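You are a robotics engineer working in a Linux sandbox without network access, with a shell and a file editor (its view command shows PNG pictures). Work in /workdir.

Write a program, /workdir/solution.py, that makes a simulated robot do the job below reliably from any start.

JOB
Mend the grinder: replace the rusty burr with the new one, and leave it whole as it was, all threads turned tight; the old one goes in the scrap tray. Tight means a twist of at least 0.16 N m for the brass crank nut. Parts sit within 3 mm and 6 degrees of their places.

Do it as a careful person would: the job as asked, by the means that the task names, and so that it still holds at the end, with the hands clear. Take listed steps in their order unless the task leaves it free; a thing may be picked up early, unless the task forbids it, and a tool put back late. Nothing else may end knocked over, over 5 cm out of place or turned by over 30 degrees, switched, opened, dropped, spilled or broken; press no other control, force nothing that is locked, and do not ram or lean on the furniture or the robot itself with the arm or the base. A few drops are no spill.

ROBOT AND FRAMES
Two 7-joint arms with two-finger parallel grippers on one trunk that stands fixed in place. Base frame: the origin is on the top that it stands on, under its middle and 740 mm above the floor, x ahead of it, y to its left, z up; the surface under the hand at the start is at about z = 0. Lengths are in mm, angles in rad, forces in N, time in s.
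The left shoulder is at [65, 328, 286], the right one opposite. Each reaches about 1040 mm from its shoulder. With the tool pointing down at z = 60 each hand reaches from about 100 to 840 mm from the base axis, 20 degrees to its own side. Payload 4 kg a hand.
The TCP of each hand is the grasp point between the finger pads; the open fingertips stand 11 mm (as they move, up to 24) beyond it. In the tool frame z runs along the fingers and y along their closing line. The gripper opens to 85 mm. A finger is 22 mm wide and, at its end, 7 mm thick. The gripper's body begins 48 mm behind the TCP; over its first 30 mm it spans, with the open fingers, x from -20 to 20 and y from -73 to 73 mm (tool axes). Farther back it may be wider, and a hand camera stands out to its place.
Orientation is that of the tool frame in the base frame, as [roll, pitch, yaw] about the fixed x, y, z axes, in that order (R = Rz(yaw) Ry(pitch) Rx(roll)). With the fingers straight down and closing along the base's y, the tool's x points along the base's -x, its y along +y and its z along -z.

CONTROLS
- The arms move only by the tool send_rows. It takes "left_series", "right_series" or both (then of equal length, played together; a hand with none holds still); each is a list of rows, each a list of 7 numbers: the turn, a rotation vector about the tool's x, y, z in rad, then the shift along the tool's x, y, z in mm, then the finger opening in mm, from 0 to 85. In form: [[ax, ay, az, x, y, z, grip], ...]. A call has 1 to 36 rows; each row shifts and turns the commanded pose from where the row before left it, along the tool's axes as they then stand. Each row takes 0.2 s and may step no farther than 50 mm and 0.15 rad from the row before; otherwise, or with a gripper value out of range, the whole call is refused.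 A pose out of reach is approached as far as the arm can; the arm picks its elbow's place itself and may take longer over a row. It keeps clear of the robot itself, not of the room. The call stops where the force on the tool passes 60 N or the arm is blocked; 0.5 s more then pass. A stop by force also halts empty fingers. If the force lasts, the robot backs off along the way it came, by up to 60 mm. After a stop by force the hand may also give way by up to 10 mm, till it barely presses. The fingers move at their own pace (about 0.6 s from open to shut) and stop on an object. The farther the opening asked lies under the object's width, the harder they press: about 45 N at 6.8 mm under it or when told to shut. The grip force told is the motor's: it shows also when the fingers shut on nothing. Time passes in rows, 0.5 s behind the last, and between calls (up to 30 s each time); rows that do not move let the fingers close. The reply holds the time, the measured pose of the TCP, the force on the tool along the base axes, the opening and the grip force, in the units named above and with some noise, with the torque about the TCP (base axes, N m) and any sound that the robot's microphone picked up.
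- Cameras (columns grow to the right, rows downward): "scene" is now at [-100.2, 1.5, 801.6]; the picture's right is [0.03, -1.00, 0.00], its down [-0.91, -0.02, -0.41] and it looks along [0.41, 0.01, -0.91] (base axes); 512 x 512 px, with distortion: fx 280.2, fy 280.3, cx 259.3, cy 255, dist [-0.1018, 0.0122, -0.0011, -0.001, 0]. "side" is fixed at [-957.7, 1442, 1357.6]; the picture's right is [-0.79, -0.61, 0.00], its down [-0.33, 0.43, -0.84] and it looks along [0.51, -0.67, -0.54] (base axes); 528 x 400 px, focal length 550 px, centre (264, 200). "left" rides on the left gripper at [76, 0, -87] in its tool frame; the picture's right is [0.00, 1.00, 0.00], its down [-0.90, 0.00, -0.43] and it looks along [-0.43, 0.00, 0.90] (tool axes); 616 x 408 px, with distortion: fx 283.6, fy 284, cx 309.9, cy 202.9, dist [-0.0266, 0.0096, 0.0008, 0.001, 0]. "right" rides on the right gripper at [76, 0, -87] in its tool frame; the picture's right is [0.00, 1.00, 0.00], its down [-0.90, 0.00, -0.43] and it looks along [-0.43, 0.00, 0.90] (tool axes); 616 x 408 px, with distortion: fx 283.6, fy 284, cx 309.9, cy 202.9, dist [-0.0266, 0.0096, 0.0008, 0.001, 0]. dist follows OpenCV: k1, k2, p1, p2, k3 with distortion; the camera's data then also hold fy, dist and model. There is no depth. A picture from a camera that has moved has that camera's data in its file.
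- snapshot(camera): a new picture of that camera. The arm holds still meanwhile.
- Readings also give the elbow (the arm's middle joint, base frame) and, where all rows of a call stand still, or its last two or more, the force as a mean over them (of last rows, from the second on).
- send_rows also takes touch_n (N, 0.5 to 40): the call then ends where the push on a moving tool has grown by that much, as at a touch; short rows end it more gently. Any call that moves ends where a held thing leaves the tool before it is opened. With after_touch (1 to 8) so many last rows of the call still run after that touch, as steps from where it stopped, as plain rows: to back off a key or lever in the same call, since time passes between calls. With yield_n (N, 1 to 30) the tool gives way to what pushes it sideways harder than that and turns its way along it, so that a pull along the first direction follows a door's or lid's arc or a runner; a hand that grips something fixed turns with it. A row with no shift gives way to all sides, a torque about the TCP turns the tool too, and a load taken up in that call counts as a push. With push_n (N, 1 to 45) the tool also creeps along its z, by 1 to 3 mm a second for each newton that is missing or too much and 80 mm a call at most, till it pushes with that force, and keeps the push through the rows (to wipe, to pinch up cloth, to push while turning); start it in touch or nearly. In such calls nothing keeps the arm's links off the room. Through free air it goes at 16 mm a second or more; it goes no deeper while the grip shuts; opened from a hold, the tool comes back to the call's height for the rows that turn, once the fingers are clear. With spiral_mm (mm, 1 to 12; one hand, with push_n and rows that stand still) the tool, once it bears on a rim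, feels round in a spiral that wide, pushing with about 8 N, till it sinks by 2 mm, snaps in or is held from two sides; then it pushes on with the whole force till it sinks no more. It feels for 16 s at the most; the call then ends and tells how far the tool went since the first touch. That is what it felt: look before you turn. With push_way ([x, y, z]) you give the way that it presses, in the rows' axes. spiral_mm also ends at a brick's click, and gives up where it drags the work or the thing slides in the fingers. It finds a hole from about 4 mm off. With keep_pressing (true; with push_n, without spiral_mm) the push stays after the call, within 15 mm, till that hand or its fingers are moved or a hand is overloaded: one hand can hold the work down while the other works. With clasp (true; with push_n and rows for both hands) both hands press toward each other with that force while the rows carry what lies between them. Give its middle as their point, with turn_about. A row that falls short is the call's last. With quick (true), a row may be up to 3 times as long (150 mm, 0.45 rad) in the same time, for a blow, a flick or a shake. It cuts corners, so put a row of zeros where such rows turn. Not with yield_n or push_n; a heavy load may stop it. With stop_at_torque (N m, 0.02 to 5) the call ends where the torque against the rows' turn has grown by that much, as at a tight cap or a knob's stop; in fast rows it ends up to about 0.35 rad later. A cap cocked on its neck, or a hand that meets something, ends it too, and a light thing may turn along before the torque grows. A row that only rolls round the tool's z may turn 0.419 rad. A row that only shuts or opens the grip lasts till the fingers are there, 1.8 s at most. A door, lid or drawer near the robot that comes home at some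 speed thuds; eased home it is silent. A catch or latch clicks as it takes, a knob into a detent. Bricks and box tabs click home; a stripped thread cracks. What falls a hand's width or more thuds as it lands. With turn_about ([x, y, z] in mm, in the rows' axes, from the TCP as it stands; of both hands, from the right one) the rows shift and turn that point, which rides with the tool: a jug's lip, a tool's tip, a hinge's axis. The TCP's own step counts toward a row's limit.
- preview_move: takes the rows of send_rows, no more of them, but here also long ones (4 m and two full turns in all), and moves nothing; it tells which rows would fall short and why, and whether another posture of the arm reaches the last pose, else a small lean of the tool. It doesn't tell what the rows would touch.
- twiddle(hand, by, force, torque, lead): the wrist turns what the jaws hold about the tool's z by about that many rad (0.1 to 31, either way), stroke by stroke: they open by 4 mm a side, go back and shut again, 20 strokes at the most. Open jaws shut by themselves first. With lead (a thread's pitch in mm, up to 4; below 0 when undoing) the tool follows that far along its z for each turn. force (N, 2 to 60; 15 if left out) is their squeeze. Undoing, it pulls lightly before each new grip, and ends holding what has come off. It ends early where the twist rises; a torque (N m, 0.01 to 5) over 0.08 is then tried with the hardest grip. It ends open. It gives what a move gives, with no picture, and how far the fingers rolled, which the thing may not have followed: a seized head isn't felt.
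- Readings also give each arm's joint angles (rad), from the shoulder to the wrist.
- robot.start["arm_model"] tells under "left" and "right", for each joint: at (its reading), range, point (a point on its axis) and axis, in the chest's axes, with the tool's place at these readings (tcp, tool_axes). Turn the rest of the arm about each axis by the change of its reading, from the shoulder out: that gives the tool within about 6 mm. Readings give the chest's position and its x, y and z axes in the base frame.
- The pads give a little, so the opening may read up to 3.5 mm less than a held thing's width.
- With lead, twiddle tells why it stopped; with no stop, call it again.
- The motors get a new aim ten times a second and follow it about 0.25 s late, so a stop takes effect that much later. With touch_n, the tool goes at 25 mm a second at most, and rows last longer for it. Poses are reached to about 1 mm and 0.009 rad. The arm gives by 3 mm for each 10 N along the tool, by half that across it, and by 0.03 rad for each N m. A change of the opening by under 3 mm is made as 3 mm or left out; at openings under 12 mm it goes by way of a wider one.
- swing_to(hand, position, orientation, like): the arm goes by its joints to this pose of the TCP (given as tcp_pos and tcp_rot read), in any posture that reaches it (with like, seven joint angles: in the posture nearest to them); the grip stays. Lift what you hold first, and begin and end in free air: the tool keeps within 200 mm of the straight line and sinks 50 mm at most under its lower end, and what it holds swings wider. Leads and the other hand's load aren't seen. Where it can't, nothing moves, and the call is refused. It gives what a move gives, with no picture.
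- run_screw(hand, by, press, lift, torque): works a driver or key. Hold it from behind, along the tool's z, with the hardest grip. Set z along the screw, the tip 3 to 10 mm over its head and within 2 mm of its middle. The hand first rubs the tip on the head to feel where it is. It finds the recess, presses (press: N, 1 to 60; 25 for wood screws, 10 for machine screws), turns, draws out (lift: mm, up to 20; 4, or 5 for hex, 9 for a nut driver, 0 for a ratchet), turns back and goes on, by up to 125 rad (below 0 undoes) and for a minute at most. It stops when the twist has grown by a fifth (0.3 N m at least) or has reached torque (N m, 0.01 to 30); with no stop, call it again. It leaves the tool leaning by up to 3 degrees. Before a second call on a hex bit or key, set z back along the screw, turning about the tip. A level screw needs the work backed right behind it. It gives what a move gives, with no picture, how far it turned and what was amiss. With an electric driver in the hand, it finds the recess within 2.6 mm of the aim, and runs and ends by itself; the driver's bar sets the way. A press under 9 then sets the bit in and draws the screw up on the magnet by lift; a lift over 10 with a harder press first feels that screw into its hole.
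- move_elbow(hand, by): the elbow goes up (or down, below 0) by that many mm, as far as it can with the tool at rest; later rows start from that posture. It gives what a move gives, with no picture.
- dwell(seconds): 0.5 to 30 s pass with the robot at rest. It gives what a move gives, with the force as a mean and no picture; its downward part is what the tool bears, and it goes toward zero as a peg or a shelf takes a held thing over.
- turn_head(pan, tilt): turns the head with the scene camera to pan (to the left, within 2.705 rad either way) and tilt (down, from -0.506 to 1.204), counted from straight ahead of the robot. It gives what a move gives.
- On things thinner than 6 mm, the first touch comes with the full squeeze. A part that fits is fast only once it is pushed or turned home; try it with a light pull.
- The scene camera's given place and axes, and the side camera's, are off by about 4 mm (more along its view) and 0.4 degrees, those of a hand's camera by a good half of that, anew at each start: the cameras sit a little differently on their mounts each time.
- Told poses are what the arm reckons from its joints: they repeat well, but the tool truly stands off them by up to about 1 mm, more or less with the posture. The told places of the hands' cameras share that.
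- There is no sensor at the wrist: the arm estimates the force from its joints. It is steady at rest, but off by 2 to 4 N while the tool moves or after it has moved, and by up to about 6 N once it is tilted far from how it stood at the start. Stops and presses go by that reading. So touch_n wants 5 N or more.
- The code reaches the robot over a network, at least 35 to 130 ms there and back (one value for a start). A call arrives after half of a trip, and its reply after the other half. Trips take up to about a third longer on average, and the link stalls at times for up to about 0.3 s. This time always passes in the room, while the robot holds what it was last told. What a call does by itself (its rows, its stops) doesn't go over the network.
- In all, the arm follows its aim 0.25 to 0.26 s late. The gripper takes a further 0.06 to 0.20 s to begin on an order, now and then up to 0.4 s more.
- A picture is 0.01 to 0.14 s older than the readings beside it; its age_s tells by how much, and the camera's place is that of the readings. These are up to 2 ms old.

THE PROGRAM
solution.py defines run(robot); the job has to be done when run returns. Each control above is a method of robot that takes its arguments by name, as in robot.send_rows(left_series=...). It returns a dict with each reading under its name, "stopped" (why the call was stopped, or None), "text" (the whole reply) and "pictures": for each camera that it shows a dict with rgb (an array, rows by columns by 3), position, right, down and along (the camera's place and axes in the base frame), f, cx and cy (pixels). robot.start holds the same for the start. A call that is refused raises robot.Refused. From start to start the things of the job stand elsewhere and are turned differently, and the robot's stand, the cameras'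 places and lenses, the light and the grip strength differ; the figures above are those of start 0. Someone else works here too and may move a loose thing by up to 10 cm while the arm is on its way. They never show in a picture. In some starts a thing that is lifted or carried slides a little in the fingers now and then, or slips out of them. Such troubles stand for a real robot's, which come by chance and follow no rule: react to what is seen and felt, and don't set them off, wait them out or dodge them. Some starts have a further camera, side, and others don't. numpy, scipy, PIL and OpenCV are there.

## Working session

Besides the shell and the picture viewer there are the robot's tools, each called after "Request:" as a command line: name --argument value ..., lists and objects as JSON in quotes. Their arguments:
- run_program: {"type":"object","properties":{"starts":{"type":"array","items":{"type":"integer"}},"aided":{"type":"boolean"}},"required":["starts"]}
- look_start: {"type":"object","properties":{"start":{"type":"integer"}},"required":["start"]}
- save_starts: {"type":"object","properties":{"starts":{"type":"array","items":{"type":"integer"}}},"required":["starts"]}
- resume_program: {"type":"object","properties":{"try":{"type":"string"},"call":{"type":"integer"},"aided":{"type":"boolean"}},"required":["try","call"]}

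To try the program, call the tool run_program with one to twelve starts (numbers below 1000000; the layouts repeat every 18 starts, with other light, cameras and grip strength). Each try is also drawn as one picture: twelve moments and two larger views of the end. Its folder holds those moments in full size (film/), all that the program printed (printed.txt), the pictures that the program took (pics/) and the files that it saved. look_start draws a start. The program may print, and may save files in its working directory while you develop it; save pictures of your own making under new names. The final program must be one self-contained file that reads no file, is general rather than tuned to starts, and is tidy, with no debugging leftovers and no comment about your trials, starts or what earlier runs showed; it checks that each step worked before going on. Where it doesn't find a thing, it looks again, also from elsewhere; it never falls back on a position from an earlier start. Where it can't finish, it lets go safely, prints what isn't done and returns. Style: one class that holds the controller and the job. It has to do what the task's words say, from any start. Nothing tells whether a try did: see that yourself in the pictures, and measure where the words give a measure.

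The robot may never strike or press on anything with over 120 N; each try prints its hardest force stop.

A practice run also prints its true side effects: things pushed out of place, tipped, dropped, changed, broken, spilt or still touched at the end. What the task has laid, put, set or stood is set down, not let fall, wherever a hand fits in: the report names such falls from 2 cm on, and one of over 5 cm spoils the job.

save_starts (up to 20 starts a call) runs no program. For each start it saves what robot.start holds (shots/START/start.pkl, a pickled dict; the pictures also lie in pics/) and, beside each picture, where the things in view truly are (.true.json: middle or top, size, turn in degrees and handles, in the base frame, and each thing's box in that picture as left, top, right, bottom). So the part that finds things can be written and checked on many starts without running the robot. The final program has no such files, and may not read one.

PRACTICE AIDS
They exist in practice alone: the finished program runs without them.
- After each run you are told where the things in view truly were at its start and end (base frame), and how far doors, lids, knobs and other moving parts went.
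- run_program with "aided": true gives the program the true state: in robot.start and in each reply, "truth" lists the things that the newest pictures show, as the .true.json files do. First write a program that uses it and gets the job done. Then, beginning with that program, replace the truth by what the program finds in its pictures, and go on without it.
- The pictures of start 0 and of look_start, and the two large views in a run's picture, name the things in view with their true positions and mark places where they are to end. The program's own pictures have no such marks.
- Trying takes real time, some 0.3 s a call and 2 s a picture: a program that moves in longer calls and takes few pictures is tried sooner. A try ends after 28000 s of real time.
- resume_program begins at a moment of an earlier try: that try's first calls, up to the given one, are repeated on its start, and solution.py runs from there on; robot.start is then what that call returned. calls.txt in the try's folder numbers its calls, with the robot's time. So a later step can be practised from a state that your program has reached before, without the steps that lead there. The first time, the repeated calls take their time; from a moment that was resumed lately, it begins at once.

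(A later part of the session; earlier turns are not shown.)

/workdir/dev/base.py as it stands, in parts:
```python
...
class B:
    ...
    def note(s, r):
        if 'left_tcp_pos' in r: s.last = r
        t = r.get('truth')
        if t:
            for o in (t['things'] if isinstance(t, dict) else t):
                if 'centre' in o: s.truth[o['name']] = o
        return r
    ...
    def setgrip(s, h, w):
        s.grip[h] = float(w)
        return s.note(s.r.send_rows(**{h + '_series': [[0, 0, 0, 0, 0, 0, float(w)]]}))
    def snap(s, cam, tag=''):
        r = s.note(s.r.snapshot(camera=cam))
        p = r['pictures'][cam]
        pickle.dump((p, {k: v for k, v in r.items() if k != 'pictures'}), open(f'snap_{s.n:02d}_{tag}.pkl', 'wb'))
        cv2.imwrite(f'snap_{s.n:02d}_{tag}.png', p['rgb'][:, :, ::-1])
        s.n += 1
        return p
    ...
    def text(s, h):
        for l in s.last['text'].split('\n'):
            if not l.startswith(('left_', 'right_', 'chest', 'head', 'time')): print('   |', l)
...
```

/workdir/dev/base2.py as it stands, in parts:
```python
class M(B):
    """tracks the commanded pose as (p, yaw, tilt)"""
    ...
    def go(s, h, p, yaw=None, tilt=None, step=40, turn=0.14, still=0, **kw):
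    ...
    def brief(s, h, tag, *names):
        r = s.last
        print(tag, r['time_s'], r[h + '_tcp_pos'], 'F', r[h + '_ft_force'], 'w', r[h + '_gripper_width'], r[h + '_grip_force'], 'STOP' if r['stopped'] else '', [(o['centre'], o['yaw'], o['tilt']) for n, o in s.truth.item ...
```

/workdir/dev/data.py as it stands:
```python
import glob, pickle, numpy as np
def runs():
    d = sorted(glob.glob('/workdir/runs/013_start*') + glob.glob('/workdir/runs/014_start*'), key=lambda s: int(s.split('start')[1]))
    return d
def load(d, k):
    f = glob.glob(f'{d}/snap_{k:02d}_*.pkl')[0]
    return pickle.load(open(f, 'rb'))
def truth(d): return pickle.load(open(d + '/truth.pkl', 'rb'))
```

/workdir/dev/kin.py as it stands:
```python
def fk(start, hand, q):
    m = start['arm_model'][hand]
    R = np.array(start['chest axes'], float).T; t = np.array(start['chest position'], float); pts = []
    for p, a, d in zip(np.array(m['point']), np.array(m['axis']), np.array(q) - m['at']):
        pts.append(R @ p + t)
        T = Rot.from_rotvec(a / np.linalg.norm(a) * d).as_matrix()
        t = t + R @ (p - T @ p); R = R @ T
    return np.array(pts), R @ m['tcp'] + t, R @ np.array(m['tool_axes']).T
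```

View /tmp/m2.png

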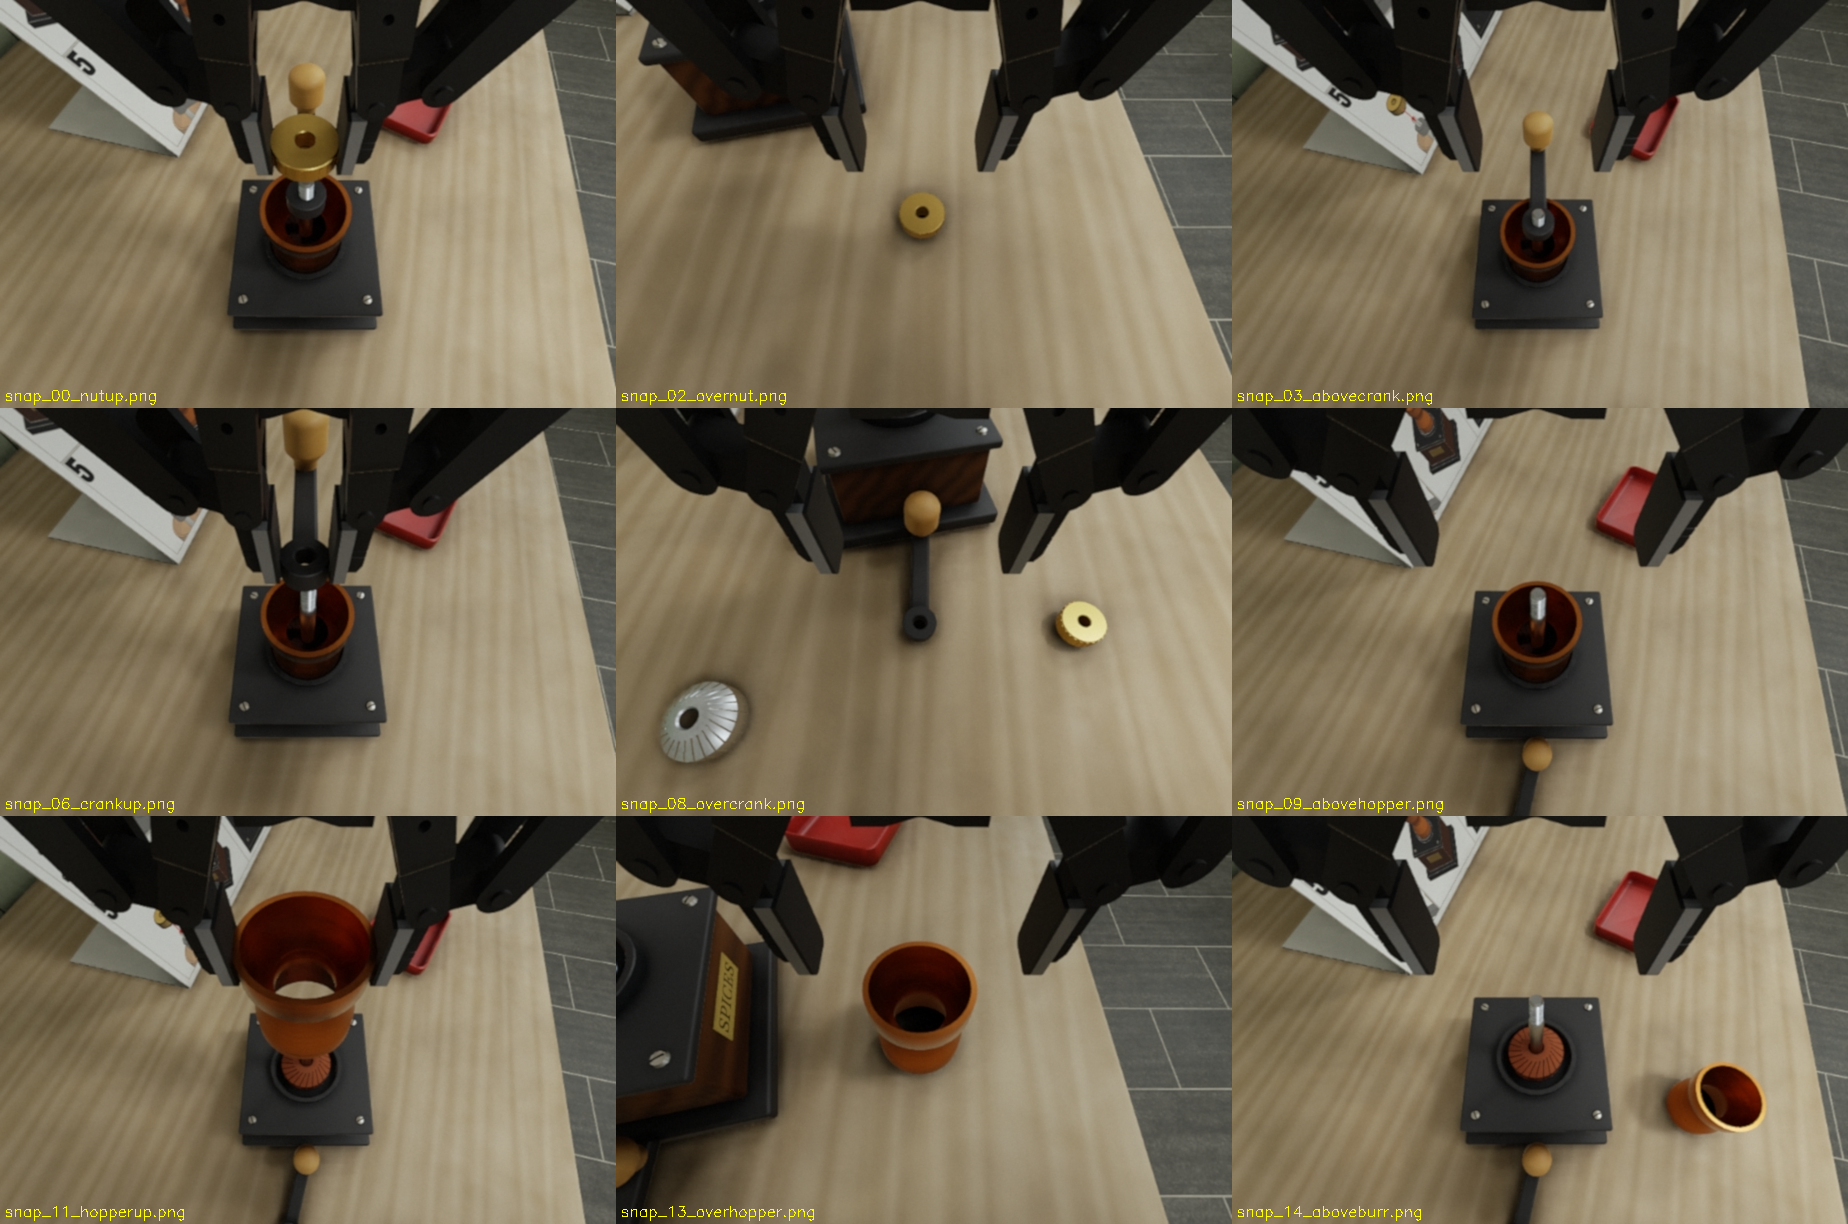

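View /tmp/m1.png

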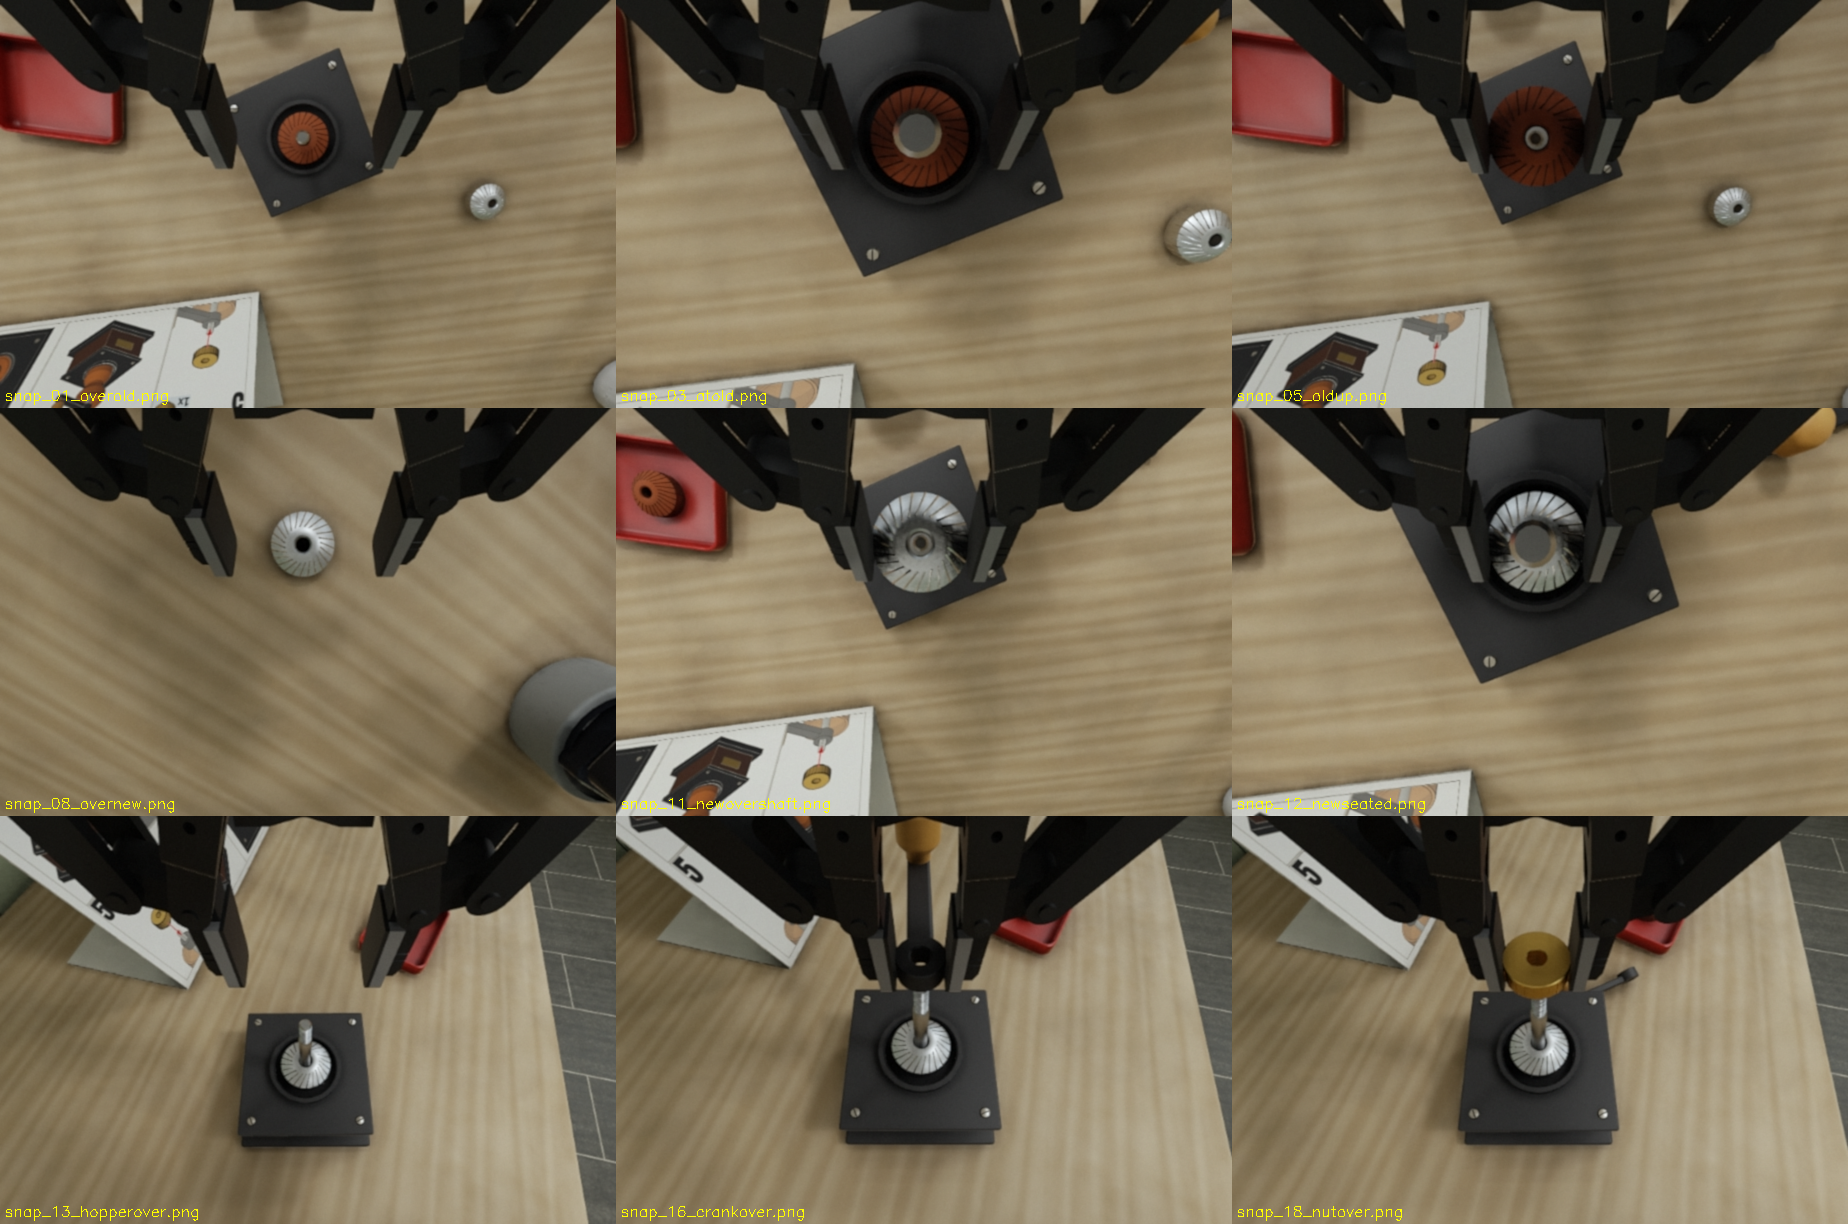

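```bash
cd /workdir; python3 - <<'EOF'
import sys; sys.path.insert(0,'dev')
from data import *; import cv2
def crop(f,x,y,w=100,h=100,s=4.5,gam=0.6):
    i=cv2.imread(f)[::-1,::-1]
    c=i[y-h//2:y+h//2,x-w//2:x+w//2].astype(np.float32)/255
    return (cv2.resize(c**gam,None,fx=s,fy=s,interpolation=cv2.INTER_CUBIC).clip(0,1)*255).astype(np.uint8)
a=[crop('runs/008_start1/snap_16_crankover.png',305,150),crop('runs/004_start1/snap_06_crankup.png',305,160),crop('runs/004_start1/snap_08_overcrank.png',305,195),crop('runs/004_start1/snap_00_nutup.png',305,160)]
b=[crop('runs/004_start1/snap_00_nutup.png',350,290),crop('runs/008_start1/snap_11_newovershaft.png',305,135),crop('runs/013_start19/snap_02_g.png',305,195),crop('runs/004_start1/snap_03_abovecrank.png',305,205)]
cv2.imwrite('/tmp/m1.png',np.vstack([np.hstack(a),np.hstack(b)]))
EOF
```

```text
(no output)
```

View /tmp/m1.png

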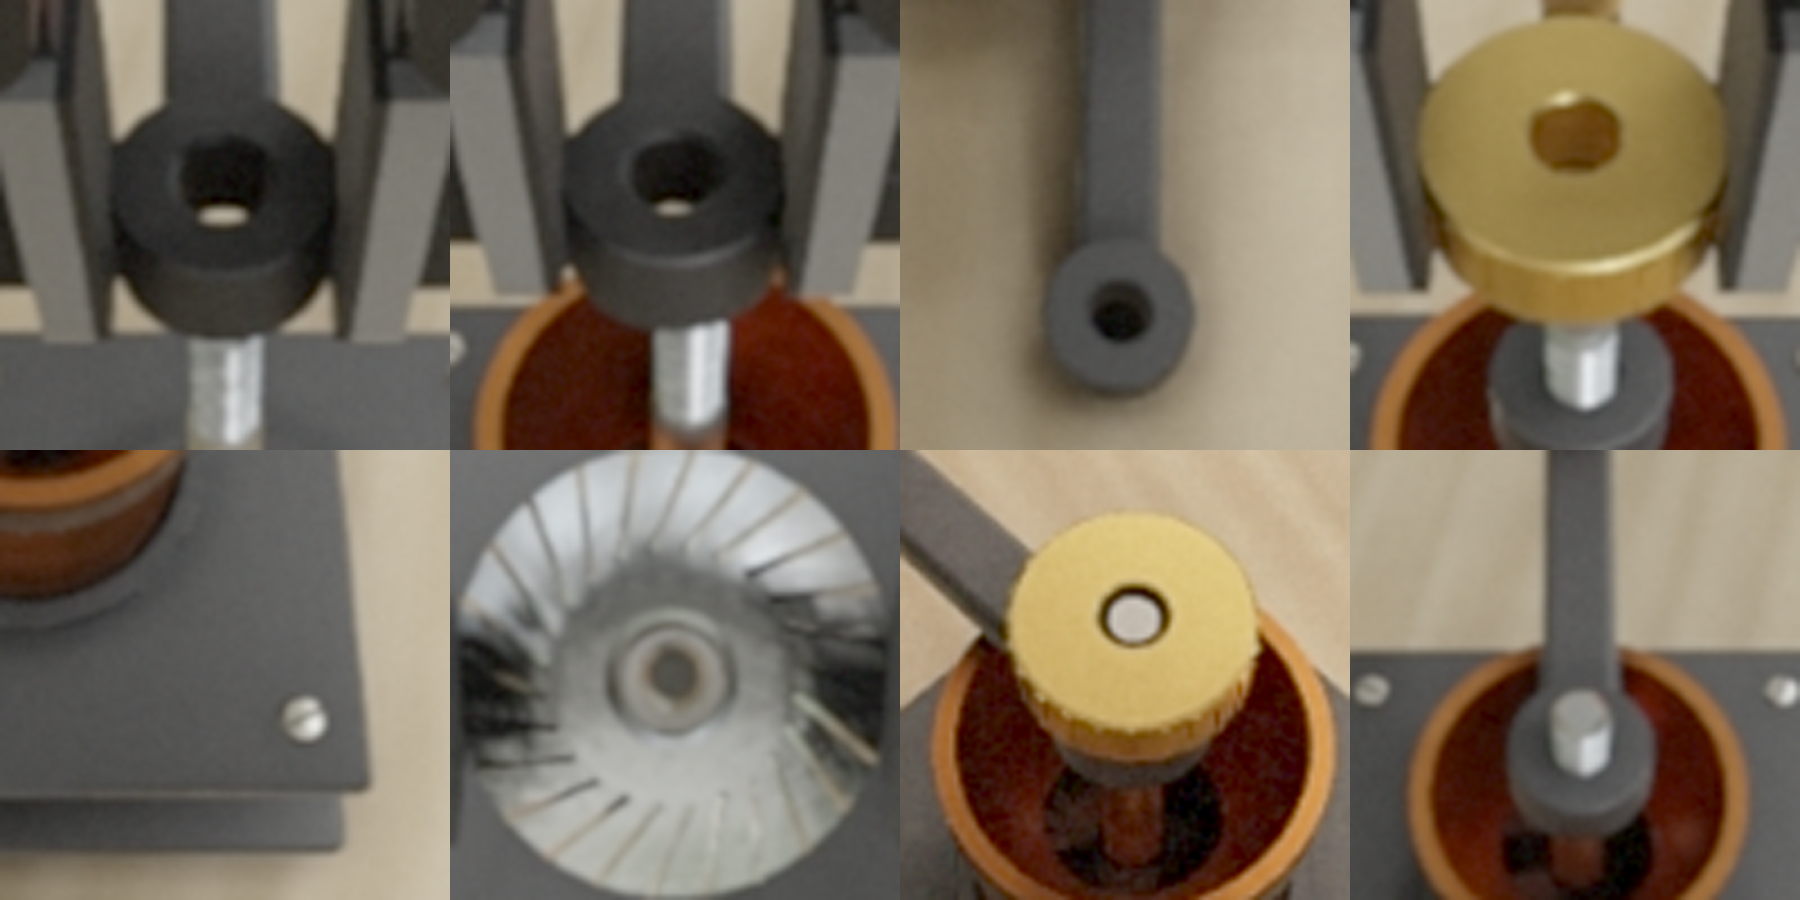

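```bash
cd /workdir; tail -15 runs/003_start1/calls.txt | cut -c1-250; cat dev/e7.py | head -50; cat > dev/e9.py <<'EOF'
def run(robot):
    b = M(robot); h = 'right'; Z = np.array([0, 0, 1.0]); b.grip[h] = 22.0
    p0 = b.a[h][0].copy(); b.brief(h, 'start', 'nut', 'crank')
    b.go(h, p0 + 15 * Z); b.snap(h, 'up'); b.brief(h, 'up', 'nut', 'crank')
    b.go(h, p0 - 12 * Z, step=2, touch_n=6); b.snap(h, 'down'); b.brief(h, 'down', 'nut', 'crank')
    for i in range(8):
        r = b.note(robot.twiddle(hand=h, by=(3.1 if i < 2 else 12.5), force=20, torque=0.25, lead=1.25)); b.text(h)
        b.snap(h, 'tw'); b.brief(h, 'tw', 'nut', 'crank', 'body'); print(r['right_joint angles'], r['right_tcp_rot'], r['right_torque'])
        if r['stopped']: break
EOF
cat dev/base.py dev/base2.py dev/kin.py dev/e9.py > solution.py
```

```text
21 33.3 s snapshot
22 34.4 s send_rows
23 34.5 s snapshot
24 35.7 s send_rows
25 35.7 s snapshot
26 36.9 s send_rows
27 36.9 s snapshot
28 82.0 s twiddle
29 119.7 s twiddle
30 157.4 s twiddle
31 195.3 s twiddle
32 234.1 s twiddle
33 271.6 s twiddle
34 319.1 s twiddle
35 319.2 s snapshot
def run(robot):
    b = M(robot); Z = np.array([0, 0, 1.0]); h = 'right'
    def swing(h, p, yaw, tilt, like):
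        r = b.note(robot.swing_to(hand=h, position=[float(v) for v in p], orientation=Rot.from_matrix(down(yaw, tilt)).as_euler('xyz').tolist(), like=like))
        b.sync(h, yaw); print(np.round(r[h + '_joint angles'], 2), r[h + '_elbow'], r['time_s'])
    for hh, s in (('left', 1), ('right', -1)):
        q = [0.15, 0.0, 0, 1.2, 0, 1.94, 1.57]; _, p, R = fk(robot.start, hh, q); r = b.note(robot.swing_to(hand=hh, position=p.tolist(), orientation=Rot.from_matrix(R).as_euler('xyz').tolist(), like=q)); b.sync(hh, s * 1.57); b.show(hh)
    P = np.array([400., -250, 200]); yaw = -2.6
    b.go(h, P, yaw, 0); b.show(h)
    def e(tag):
        d, w = b.err(h, b.a[h][0], yaw, 0); print(tag, np.round(-d, 2), np.round(-w * 1000, 1), b.last[h + '_ft_force'], b.last[h + '_torque'])
    e('arrive')
    for i in range(2): b.note(robot.dwell(seconds=1.0)); e('dwell')
    for i in range(3):
        b.go(h, P + 6 * Z, step=3); e('up'); b.go(h, P, step=2); e('down')
    for i in range(5): b.go(h, b.a[h][0] - 2 * Z, step=1); e('step down')
    for i in range(3): b.go(h, b.a[h][0] - 4 * Z, step=1, touch_n=8); e('touch down')
    for i in range(4): b.go(h, b.a[h][0] + [0.4, 0, 0]); e('x+')
    for i in range(4): b.go(h, b.a[h][0] + [-0.4, 0, 0]); e('x-')
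    for i in range(3): b.go(h, b.a[h][0] + [0, 0.4, 0]); e('y+')
    for i in range(3): b.go(h, b.a[h][0] + [0, -0.4, 0]); e('y-')
    for i in range(3): b.go(h, b.a[h][0], still=4); e('still')
```

Request:
resume_program --try "003_start1" --call 35 --aided true

```text
start 1: the program ran to its end; ended at 506 s after 14 calls; force stops 0; side effects: none; picture: runs/015_start1/film.png
truly, at the start (base frame, mm): spice grinder body middle [476.0, -102.0, 86.0], turned 13.0 degrees; new burr middle [267.0, 9.0, 11.0], turned -152.0 degrees; copper hopper middle [476.0, -102.0, 105.0], turned 13.0 degrees; grinder crank middle [513.0, -94.0, 162.0], turned 13.0 degrees; brass crank nut middle [476.0, -102.0, 166.0], turned 13.0 degrees; rusty burr middle [476.0, -102.0, 86.0], turned 13.0 degrees; scrap tray top [734.0, -197.0, 4.0], turned -17.0 degrees
truly, at the end (base frame, mm): spice grinder body middle [476.0, -102.0, 86.0], turned 13.0 degrees; new burr middle [267.0, 9.0, 11.0], turned -152.0 degrees; copper hopper middle [476.0, -102.0, 105.0], turned 13.0 degrees; grinder crank middle [513.0, -93.0, 162.0], turned 13.0 degrees; brass crank nut middle [476.0, -102.0, 166.0], turned -54.0 degrees; rusty burr middle [476.0, -102.0, 86.0], turned 13.0 degrees; scrap tray top [734.0, -197.0, 4.0], turned -17.0 degrees; scrap tray middle [734.0, -197.0, 11.0], turned -17.0 degrees; spice grinder leaflet middle [780.0, 176.0, 133.0], turned -1.0 degrees
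start 319.2 [475.9, -102.7, 197.7] F [-0.3, 0.6, -1.7] w 29.6 45.1  [([513.0, -94.0, 162.0], 13.0, 4), ([476.0, -102.0, 180.0], -53.0, 1)]
up 319.9 [476.2, -102.8, 212.4] F [0.5, 0.4, -0.8] w 29.6 45.4  [([513.0, -94.0, 162.0], 13.0, 4), ([476.0, -102.0, 195.0], -53.0, 1)]
down 323.5 [476.0, -102.6, 190.7] F [0.8, 0.4, 0.7] w 29.6 44.7 STOP [([513.0, -94.0, 162.0], 13.0, 4), ([476.0, -102.0, 173.0], -53.0, 0)]
   | fingers rolled: 3.107
   | strokes: 2
tw 332.6 [476.5, -102.7, 190.0] F [0.2, 0.8, 0.6] w 44.4 0.1  [([476.0, -102.0, 86.0], 13.0, 0), ([513.0, -94.0, 162.0], 13.0, 4), ([476.0, -102.0, 173.0], 129.0, 0)]
[2.958, -0.764, 2.007, 1.599, 0.709, 1.265, -0.84] [3.141, 0.016, 0.238] [-0.04, -0.02, -0.05]
   | fingers rolled: 3.107
   | strokes: 3
tw 350.2 [476.5, -102.3, 189.1] F [-0.1, 0.7, -1.2] w 44.4 0.1  [([476.0, -102.0, 86.0], 13.0, 0), ([513.0, -93.0, 162.0], 13.0, 4), ([476.0, -102.0, 172.0], -49.0, 0)]
[2.964, -0.744, 2.04, 1.607, 0.682, 1.236, -1.829] [3.134, 0.009, -0.773] [0.06, -0.01, -0.09]
   | fingers rolled: 12.497
   | strokes: 5
tw 408.5 [476.1, -102.6, 186.2] F [-0.3, 1.2, -1.1] w 44.4 0.0  [([476.0, -102.0, 86.0], 13.0, 0), ([513.0, -93.0, 162.0], 13.0, 4), ([476.0, -102.0, 170.0], -49.0, 0)]
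[2.941, -0.752, 2.014, 1.628, 0.7, 1.215, -1.78] [-3.131, 0.016, -0.71] [-0.03, -0.18, 0.24]
   | fingers rolled: 12.497
   | strokes: 5
tw 466.8 [476.2, -102.8, 183.4] F [0.5, 0.8, -1.0] w 44.0 0.0  [([476.0, -102.0, 86.0], 13.0, 0), ([513.0, -93.0, 162.0], 13.0, 4), ([476.0, -102.0, 167.0], -52.0, 0)]
[2.929, -0.752, 2.009, 1.644, 0.709, 1.196, -1.726] [-3.119, 0.014, -0.649] [-0.02, 0.09, -0.14]
   | fingers rolled: 6.213
   | strokes: 4
   | stopped: the twist at the wrist rose to the torque asked for
tw 506.3 [476.3, -102.9, 182.1] F [-0.1, 0.7, -0.5] w 44.0 0.1 STOP [([476.0, -102.0, 86.0], 13.0, 0), ([513.0, -93.0, 162.0], 13.0, 4), ([476.0, -102.0, 166.0], -54.0, 0)]
[2.873, -0.909, 1.765, 1.648, 0.906, 1.346, -0.869] [-3.119, -0.012, 0.371] [-0.08, 0.03, -0.04]
```

```bash
cd /workdir; tail -3 runs/015_start1/calls.txt; cat > dev/e10.py <<'EOF'
def run(robot):
    b = M(robot); h = 'right'
    b.setgrip(h, 20.0)
    def row(a):
        r = b.note(robot.send_rows(right_series=[[0, 0, a, 0, 0, 0, 20.0]] + [[0, 0, 0, 0, 0, 0, 20.0]] * 3))
        T = r['right_torque']; b.note(robot.snapshot(camera=h))
        print(a, 'T', T, 'yaw', r['right_tcp_rot'][2], 'nut', b.truth['brass crank nut']['yaw'], 'body', b.truth['spice grinder body']['yaw'], 'crank', b.truth['grinder crank']['yaw']); b.text(h)
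        return T[2]
    t0 = row(0)
    for i in range(25):
        if abs(row(0.03) - t0) > 0.75: break
    for i in range(14): row(-0.04)
EOF
cat dev/base.py dev/base2.py dev/kin.py dev/e10.py > solution.py
```

```text
47 466.8 s snapshot
48 506.3 s twiddle
49 506.3 s snapshot
```

Request:
resume_program --try "015_start1" --call 49 --aided true

```text
start 1: the program ran to its end; ended at 565 s after 81 calls; force stops 0; side effects: sm nut is still touched; picture: runs/016_start1/film.png
truly, at the start (base frame, mm): spice grinder body middle [476.0, -102.0, 86.0], turned 13.0 degrees; new burr middle [267.0, 9.0, 11.0], turned -152.0 degrees; copper hopper middle [476.0, -102.0, 105.0], turned 13.0 degrees; grinder crank middle [513.0, -94.0, 162.0], turned 13.0 degrees; brass crank nut middle [476.0, -102.0, 166.0], turned 13.0 degrees; rusty burr middle [476.0, -102.0, 86.0], turned 13.0 degrees; scrap tray top [734.0, -197.0, 4.0], turned -17.0 degrees
truly, at the end (base frame, mm): spice grinder body middle [476.0, -102.0, 86.0], turned 13.0 degrees; new burr middle [267.0, 9.0, 11.0], turned -152.0 degrees; copper hopper middle [476.0, -102.0, 105.0], turned 13.0 degrees; grinder crank middle [513.0, -93.0, 162.0], turned 13.0 degrees; brass crank nut middle [476.0, -102.0, 166.0], turned -36.0 degrees; rusty burr middle [476.0, -102.0, 86.0], turned 13.0 degrees; scrap tray top [734.0, -197.0, 4.0], turned -17.0 degrees; scrap tray middle [734.0, -197.0, 11.0], turned -17.0 degrees; spice grinder leaflet middle [780.0, 176.0, 133.0], turned -1.0 degrees
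.07, 0.09, 0.47] yaw -0.275 nut -56.0 body 13.0 crank 13.0
   | right joints allow a turn about the tool's z of: [1.745, -4.887]
0.03 T [0.02, 0.23, 0.3] yaw -0.31 nut -56.0 body 13.0 crank 13.0
   | right joints allow a turn about the tool's z of: [1.745, -4.887]
0.03 T [0.02, 0.24, 0.31] yaw -0.342 nut -56.0 body 13.0 crank 13.0
   | right joints allow a turn about the tool's z of: [1.745, -4.887]
0.03 T [0.04, 0.16, 0.16] yaw -0.37 nut -56.0 body 13.0 crank 13.0
   | right joints allow a turn about the tool's z of: [1.745, -4.887]
-0.04 T [-0.13, 0.17, -0.36] yaw -0.349 nut -55.0 body 13.0 crank 13.0
   | right joints allow a turn about the tool's z of: [1.745, -4.887]
-0.04 T [-0.39, 0.39, -0.13] yaw -0.309 nut -55.0 body 13.0 crank 13.0
   | right joints allow a turn about the tool's z of: [1.745, -4.887]
-0.04 T [-0.43, 0.27, -0.16] yaw -0.264 nut -56.0 body 13.0 crank 13.0
   | right joints allow a turn about the tool's z of: [1.92, -4.887]
-0.04 T [-0.37, 0.26, -0.1] yaw -0.223 nut -56.0 body 13.0 crank 13.0
   | right joints allow a turn about the tool's z of: [1.92, -4.712]
-0.04 T [-0.11, 0.22, -0.51] yaw -0.192 nut -55.0 body 13.0 crank 13.0
   | right joints allow a turn about the tool's z of: [1.92, -4.712]
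-0.04 T [-0.34, 0.05, -0.51] yaw -0.15 nut -54.0 body 13.0 crank 13.0
   | right joints allow a turn about the tool's z of: [1.92, -4.712]
-0.04 T [-0.37, 0.15, -0.29] yaw -0.113 nut -52.0 body 13.0 crank 13.0
   | right joints allow a turn about the tool's z of: [2.094, -4.712]
-0.04 T [-0.05, 0.22, -0.5] yaw -0.072 nut -50.0 body 13.0 crank 13.0
   | right joints allow a turn about the tool's z of: [2.094, -4.538]
-0.04 T [-0.12, 0.22, -0.36] yaw -0.028 nut -48.0 body 13.0 crank 13.0
   | right joints allow a turn about the tool's z of: [2.094, -4.538]
-0.04 T [-0.27, 0.27, -0.1] yaw 0.016 nut -45.0 body 13.0 crank 13.0
   | right joints allow a turn about the tool's z of: [2.094, -4.538]
-0.04 T [-0.25, 0.32, -0.18] yaw 0.056 nut -43.0 body 13.0 crank 13.0
   | right joints allow a turn about the tool's z of: [2.094, -4.538]
-0.04 T [-0.3, 0.24, -0.02] yaw 0.096 nut -40.0 body 13.0 crank 13.0
   | right joints allow a turn about the tool's z of: [2.269, -4.363]
-0.04 T [-0.23, 0.15, -0.08] yaw 0.133 nut -38.0 body 13.0 crank 13.0
   | right joints allow a turn about the tool's z of: [2.269, -4.363]
-0.04 T [-0.23, 0.33, -0.12] yaw 0.175 nut -36.0 body 13.0 crank 13.0
   | right joints allow a turn about the tool's z of: [2.269, -4.363]
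```

```bash
cd /workdir; grep -v "joints allow" runs/016_start1/printed.txt | head -30
```

```text
0 T [-0.09, 0.04, -0.07] yaw 0.372 nut -54.0 body 13.0 crank 13.0
0.03 T [-0.26, -0.12, 0.31] yaw 0.352 nut -54.0 body 13.0 crank 13.0
0.03 T [-0.22, 0.0, 0.24] yaw 0.318 nut -56.0 body 13.0 crank 13.0
0.03 T [-0.32, 0.08, 0.23] yaw 0.293 nut -56.0 body 13.0 crank 13.0
0.03 T [-0.14, 0.17, 0.3] yaw 0.262 nut -56.0 body 13.0 crank 13.0
0.03 T [-0.04, 0.11, 0.43] yaw 0.234 nut -56.0 body 13.0 crank 13.0
0.03 T [0.07, 0.11, 0.48] yaw 0.201 nut -56.0 body 13.0 crank 13.0
0.03 T [0.19, 0.3, 0.3] yaw 0.169 nut -56.0 body 13.0 crank 13.0
0.03 T [-0.07, 0.15, 0.18] yaw 0.138 nut -56.0 body 13.0 crank 13.0
0.03 T [-0.21, 0.0, 0.29] yaw 0.106 nut -56.0 body 13.0 crank 13.0
0.03 T [-0.41, 0.12, 0.38] yaw 0.073 nut -56.0 body 13.0 crank 13.0
0.03 T [-0.09, 0.06, 0.33] yaw 0.047 nut -56.0 body 13.0 crank 13.0
0.03 T [-0.16, 0.05, 0.11] yaw 0.014 nut -56.0 body 13.0 crank 13.0
0.03 T [-0.19, -0.26, 0.02] yaw -0.016 nut -56.0 body 13.0 crank 13.0
0.03 T [-0.25, -0.01, 0.19] yaw -0.047 nut -56.0 body 13.0 crank 13.0
0.03 T [-0.46, 0.14, 0.03] yaw -0.08 nut -56.0 body 13.0 crank 13.0
0.03 T [-0.57, 0.3, -0.1] yaw -0.112 nut -56.0 body 13.0 crank 13.0
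0.03 T [-0.24, 0.28, -0.14] yaw -0.138 nut -56.0 body 13.0 crank 13.0
0.03 T [-0.12, 0.36, 0.05] yaw -0.169 nut -56.0 body 13.0 crank 13.0
0.03 T [-0.02, 0.19, 0.15] yaw -0.19 nut -56.0 body 13.0 crank 13.0
0.03 T [-0.1, 0.3, 0.17] yaw -0.22 nut -56.0 body 13.0 crank 13.0
0.03 T [-0.08, 0.19, 0.38] yaw -0.248 nut -56.0 body 13.0 crank 13.0
0.03 T [0.07, 0.09, 0.47] yaw -0.275 nut -56.0 body 13.0 crank 13.0
0.03 T [0.02, 0.23, 0.3] yaw -0.31 nut -56.0 body 13.0 crank 13.0
0.03 T [0.02, 0.24, 0.31] yaw -0.342 nut -56.0 body 13.0 crank 13.0
0.03 T [0.04, 0.16, 0.16] yaw -0.37 nut -56.0 body 13.0 crank 13.0
-0.04 T [-0.13, 0.17, -0.36] yaw -0.349 nut -55.0 body 13.0 crank 13.0
-0.04 T [-0.39, 0.39, -0.13] yaw -0.309 nut -55.0 body 13.0 crank 13.0
-0.04 T [-0.43, 0.27, -0.16] yaw -0.264 nut -56.0 body 13.0 crank 13.0
-0.04 T [-0.37, 0.26, -0.1] yaw -0.223 nut -56.0 body 13.0 crank 13.0
```

```bash
cd /workdir; cat > dev/e10.py <<'EOF'
def run(robot):
    b = M(robot); h = 'right'
    def rows(rs): return b.note(robot.send_rows(right_series=rs))
    def trial(a, w, tag):
        t00 = b.note(robot.dwell(seconds=0.6))['right_torque'][2]
        g = b.setgrip(h, w)
        t0 = b.note(robot.dwell(seconds=0.6))['right_torque'][2]
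        rows([[0, 0, a / 4, 0, 0, 0, w]] * 4)
        t1 = b.note(robot.dwell(seconds=0.6))['right_torque'][2]
        t1b = b.note(robot.dwell(seconds=1.5))['right_torque'][2]
        b.setgrip(h, 40.0)
        t2 = b.note(robot.dwell(seconds=0.6))['right_torque'][2]
        b.note(robot.snapshot(camera=h))
        print(tag, a, 'open', t00, 'shut', t0, 'loaded', t1, t1b, 'released', t2, 'diff %.2f' % (t1 - t2), 'grip', g['right_grip_force'], 'nut', b.truth['brass crank nut']['yaw'], 'body', b.truth['spice grinder body']['yaw'], 'z', b.last['right_tcp_pos'][2])
    for a in (0.03, 0.06, 0.1, 0.2, 0.2): trial(a, 20.0, 'high')
    rows([[0, 0, 0, 0, 0, 3.5, 40.0]])
    for a in (0.1, 0.2, 0.2): trial(a, 0.0, 'low')
    for a in (-0.06, -0.1, -0.1, -0.1, -0.1, -0.1, -0.2): trial(a, 0.0, 'back')
EOF
cat dev/base.py dev/base2.py dev/kin.py dev/e10.py > solution.py
```

```text
(no output)
```

Request:
resume_program --try "015_start1" --call 49 --aided true

```text
start 1: the program ran to its end; ended at 659 s after 136 calls; force stops 0; side effects: none; picture: runs/017_start1/film.png
truly, at the start (base frame, mm): spice grinder body middle [476.0, -102.0, 86.0], turned 13.0 degrees; new burr middle [267.0, 9.0, 11.0], turned -152.0 degrees; copper hopper middle [476.0, -102.0, 105.0], turned 13.0 degrees; grinder crank middle [513.0, -94.0, 162.0], turned 13.0 degrees; brass crank nut middle [476.0, -102.0, 166.0], turned 13.0 degrees; rusty burr middle [476.0, -102.0, 86.0], turned 13.0 degrees; scrap tray top [734.0, -197.0, 4.0], turned -17.0 degrees
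truly, at the end (base frame, mm): spice grinder body middle [476.0, -102.0, 86.0], turned 13.0 degrees; new burr middle [267.0, 9.0, 11.0], turned -152.0 degrees; copper hopper middle [476.0, -102.0, 105.0], turned 13.0 degrees; grinder crank middle [513.0, -93.0, 162.0], turned 13.0 degrees; brass crank nut middle [476.0, -102.0, 166.0], turned -14.0 degrees; rusty burr middle [476.0, -102.0, 86.0], turned 13.0 degrees; scrap tray top [734.0, -197.0, 4.0], turned -17.0 degrees; scrap tray middle [734.0, -197.0, 11.0], turned -17.0 degrees; spice grinder leaflet middle [780.0, 176.0, 133.0], turned -1.0 degrees
high 0.03 open -0.05 shut -0.08 loaded 0.15 0.12 released -0.05 diff 0.20 grip 35.9 nut -54.0 body 13.0 z 182.2
high 0.06 open -0.05 shut -0.05 loaded 0.38 0.31 released -0.06 diff 0.44 grip 35.4 nut -56.0 body 13.0 z 182.2
high 0.1 open -0.1 shut -0.09 loaded 0.29 0.28 released 0.09 diff 0.20 grip 35.6 nut -56.0 body 13.0 z 182.2
high 0.2 open 0.09 shut 0.09 loaded 0.07 0.05 released 0.02 diff 0.05 grip 36.6 nut -56.0 body 13.0 z 182.0
high 0.2 open 0.01 shut 0.03 loaded 0.37 0.3 released 0.04 diff 0.33 grip 40.0 nut -56.0 body 13.0 z 181.9
low 0.1 open -0.03 shut 0.0 loaded 0.61 0.58 released 0.07 diff 0.54 grip 45.0 nut -56.0 body 13.0 z 178.7
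low 0.2 open 0.08 shut 0.09 loaded 0.18 0.17 released -0.01 diff 0.19 grip 44.9 nut -56.0 body 13.0 z 178.6
low 0.2 open 0.01 shut -0.02 loaded 0.14 0.09 released -0.25 diff 0.39 grip 45.1 nut -56.0 body 13.0 z 178.6
back -0.06 open -0.27 shut -0.26 loaded -0.38 -0.33 released -0.15 diff -0.23 grip 44.6 nut -53.0 body 13.0 z 178.6
back -0.1 open -0.14 shut -0.18 loaded -0.25 -0.26 released -0.06 diff -0.19 grip 44.5 nut -49.0 body 13.0 z 178.7
back -0.1 open -0.05 shut -0.07 loaded -0.11 -0.1 released -0.02 diff -0.09 grip 44.8 nut -43.0 body 13.0 z 178.7
back -0.1 open -0.03 shut -0.02 loaded 0.15 0.12 released 0.27 diff -0.12 grip 44.8 nut -37.0 body 13.0 z 178.8
back -0.1 open 0.28 shut 0.24 loaded 0.17 0.17 released 0.18 diff -0.01 grip 45.0 nut -31.0 body 13.0 z 178.8
back -0.1 open 0.17 shut 0.18 loaded -0.07 -0.09 released -0.03 diff -0.04 grip 44.9 nut -25.0 body 13.0 z 178.8
back -0.2 open -0.01 shut -0.02 loaded 0.0 -0.02 released -0.15 diff 0.15 grip 44.6 nut -14.0 body 13.0 z 178.9
```

```bash
cd /workdir
cat > dev/e11.py <<'EOF'
def run(robot):
    b = M(robot); h = 'right'; Z = np.array([0, 0, 1.0]); b.grip[h] = 22.0
    G = np.array([476.1, -102.6, 0]); cy = np.radians(13); u = np.array([np.cos(cy), np.sin(cy), 0]); v = np.cross(Z, u)
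    print(b.last['right_joint angles'], b.a[h][2])
    b.go(h, G + 230 * Z); S = np.array([380., -260, 0]); b.go(h, S + 230 * Z, cy, 0); print(b.last['right_joint angles']); b.go(h, S + 35 * Z); b.go(h, S + 15 * Z, step=3, touch_n=6); b.setgrip(h, 50); b.go(h, S + 230 * Z)
    def look(tag):
        b.snap(h, tag); b.brief(h, tag, 'grinder crank')
    A = 27 * u
    b.go(h, G + A + 230 * Z); b.setgrip(h, 34); look('over')
    b.go(h, G + A + 180 * Z); b.go(h, G + A + 166.5 * Z, step=3, touch_n=6); look('at'); b.setgrip(h, 0); look('grip')
    b.go(h, G + A + 205 * Z, step=4, touch_n=12); look('up'); b.go(h, G + A + 230 * Z)
    C = np.array([300., -150, 0]); b.go(h, C + A + 230 * Z); b.go(h, C + A + 35 * Z); look('low'); b.go(h, C + A + 15 * Z, step=3, touch_n=6); look('down'); b.setgrip(h, 34); look('let go')
    b.go(h, C + A + 80 * Z); look('overtable')
    t = np.array(b.truth['grinder crank']['centre']) * [1, 1, 0]; print('hub at', t - 36 * u)
    b.go(h, C + A + 35 * Z); b.go(h, C + A + 15 * Z, step=3, touch_n=6); look('tips'); 
    z = b.a[h][0][2]; b.go(h, C + A + (z + 2.0) * Z); b.setgrip(h, 0); look('grip2'); b.go(h, C + A + 60 * Z); look('lifted'); b.go(h, C + A + 230 * Z); b.go(h, G + A + 230 * Z)
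    for d in ((0, 0), (0.7, 0), (-0.7, 0), (0, 0.7), (0, -0.7), (1.4, 0), (-1.4, 0), (0, 1.4), (0, -1.4)):
        P = G + A + d[0] * u + d[1] * v
        b.go(h, P + 202 * Z, cy, 0, step=10); b.go(h, P + 160 * Z, step=3, touch_n=6); look(str(d)); b.go(h, b.a[h][0] * [1, 1, 0] + 202 * Z, step=6)
    look('end')
EOF
cat dev/base.py dev/base2.py dev/kin.py dev/e11.py > solution.py
```

```text
(no output)
```

Request:
resume_program --try "003_start1" --call 35 --aided true

```text
start 1: the program ran to its end; ended at 394 s after 73 calls; force stops 0; side effects: sm crank is still touched; picture: runs/018_start1/film.png
truly, at the start (base frame, mm): spice grinder body middle [476.0, -102.0, 86.0], turned 13.0 degrees; new burr middle [267.0, 9.0, 11.0], turned -152.0 degrees; copper hopper middle [476.0, -102.0, 105.0], turned 13.0 degrees; grinder crank middle [513.0, -94.0, 162.0], turned 13.0 degrees; brass crank nut middle [476.0, -102.0, 166.0], turned 13.0 degrees; rusty burr middle [476.0, -102.0, 86.0], turned 13.0 degrees; scrap tray top [734.0, -197.0, 4.0], turned -17.0 degrees
truly, at the end (base frame, mm): spice grinder body middle [476.0, -102.0, 86.0], turned 13.0 degrees; new burr middle [267.0, 9.0, 11.0], turned -152.0 degrees; copper hopper middle [476.0, -102.0, 105.0], turned 13.0 degrees; grinder crank middle [513.0, -94.0, 197.0], turned 13.0 degrees; brass crank nut middle [380.0, -260.0, 8.0], turned -51.0 degrees; rusty burr middle [476.0, -102.0, 86.0], turned 13.0 degrees; scrap tray top [734.0, -197.0, 4.0], turned -17.0 degrees; scrap tray middle [734.0, -197.0, 11.0], turned -17.0 degrees; spice grinder leaflet middle [780.0, 176.0, 133.0], turned -1.0 degrees
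[2.904, -1.115, 1.475, 1.59, 1.103, 1.663, 1.943] 0.19571976713578848
[2.403, -1.058, 1.155, 1.997, 0.929, 1.693, 1.96]
over 330.8 [503.6, -96.9, 230.1] F [0.2, 0.9, -0.5] w 34.4 0.1  [([513.0, -94.0, 162.0], 13.0, 4)]
at 333.4 [503.9, -96.9, 166.0] F [0.5, 0.8, -0.6] w 34.4 0.1  [([513.0, -94.0, 162.0], 13.0, 4)]
grip 334.6 [504.0, -96.3, 166.3] F [0.8, 3.0, -0.4] w 13.2 45.0  [([513.0, -94.0, 162.0], 13.0, 4)]
up 337.2 [503.4, -96.8, 205.5] F [1.0, -0.3, -1.9] w 13.2 44.8  [([513.0, -94.0, 201.0], 13.0, 4)]
low 341.9 [328.2, -143.6, 35.4] F [0.7, 1.2, -1.7] w 12.8 45.2  [([338.0, -141.0, 30.0], 13.0, 7)]
down 343.3 [328.5, -143.8, 30.3] F [0.3, 0.9, 0.3] w 12.8 44.6 STOP [([338.0, -141.0, 25.0], 13.0, 6)]
let go 345.2 [327.3, -143.8, 30.1] F [0.5, 0.9, -0.1] w 34.0 0.1  [([336.0, -142.0, 20.0], 13.0, 0)]
overtable 346.2 [325.7, -143.5, 79.7] F [1.2, -1.3, -1.5] w 34.0 0.1  [([336.0, -142.0, 20.0], 13.0, 0)]
hub at [ 300.92267767 -150.09823796    0.        ]
tips 349.4 [325.9, -143.3, 23.5] F [0.2, 0.8, -0.5] w 34.0 0.3 STOP [([336.0, -142.0, 20.0], 13.0, 0)]
grip2 351.2 [325.8, -144.4, 25.2] F [0.3, 1.3, -1.5] w 12.8 44.5  [([336.0, -142.0, 20.0], 13.0, 0)]
lifted 352.0 [325.4, -144.5, 60.4] F [0.7, 0.5, -0.8] w 12.8 45.2  [([336.0, -142.0, 55.0], 13.0, 0)]
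(0, 0) 359.5 [501.4, -97.0, 169.4] F [0.5, 0.5, -0.6] w 12.8 44.9 STOP [([512.0, -94.0, 164.0], 13.0, 0)]
(0.7, 0) 363.6 [502.8, -96.3, 195.2] F [-2.4, 1.3, 0.0] w 12.8 45.0 STOP [([513.0, -94.0, 190.0], 13.0, 1)]
(-0.7, 0) 366.8 [502.9, -96.8, 196.1] F [-0.1, -0.7, -0.4] w 12.8 45.1 STOP [([513.0, -94.0, 191.0], 13.0, 0)]
(0, 0.7) 371.7 [501.4, -96.7, 169.3] F [-0.4, 0.2, 0.1] w 12.8 44.7 STOP [([512.0, -94.0, 164.0], 13.0, 1)]
(0, -0.7) 375.7 [503.5, -96.8, 196.4] F [0.0, 1.5, -0.4] w 12.8 44.7 STOP [([514.0, -94.0, 191.0], 13.0, 1)]
(1.4, 0) 378.6 [503.8, -96.5, 196.3] F [-1.7, 0.6, -0.4] w 12.8 44.7 STOP [([514.0, -94.0, 191.0], 13.0, 1)]
(-1.4, 0) 383.5 [501.9, -96.8, 169.0] F [0.9, -0.1, 0.3] w 12.8 44.4 STOP [([512.0, -94.0, 163.0], 13.0, 2)]
(0, 1.4) 387.4 [502.0, -95.9, 195.2] F [-0.9, -2.6, -1.5] w 12.8 44.7 STOP [([513.0, -93.0, 190.0], 13.0, 1)]
(0, -1.4) 392.4 [501.7, -96.5, 169.2] F [0.9, 0.6, 0.4] w 12.8 45.0 STOP [([512.0, -94.0, 164.0], 13.0, 1)]
end 394.2 [501.9, -97.2, 202.5] F [-0.3, 0.3, -1.5] w 12.8 44.5  [([513.0, -94.0, 197.0], 13.0, 1)]
```

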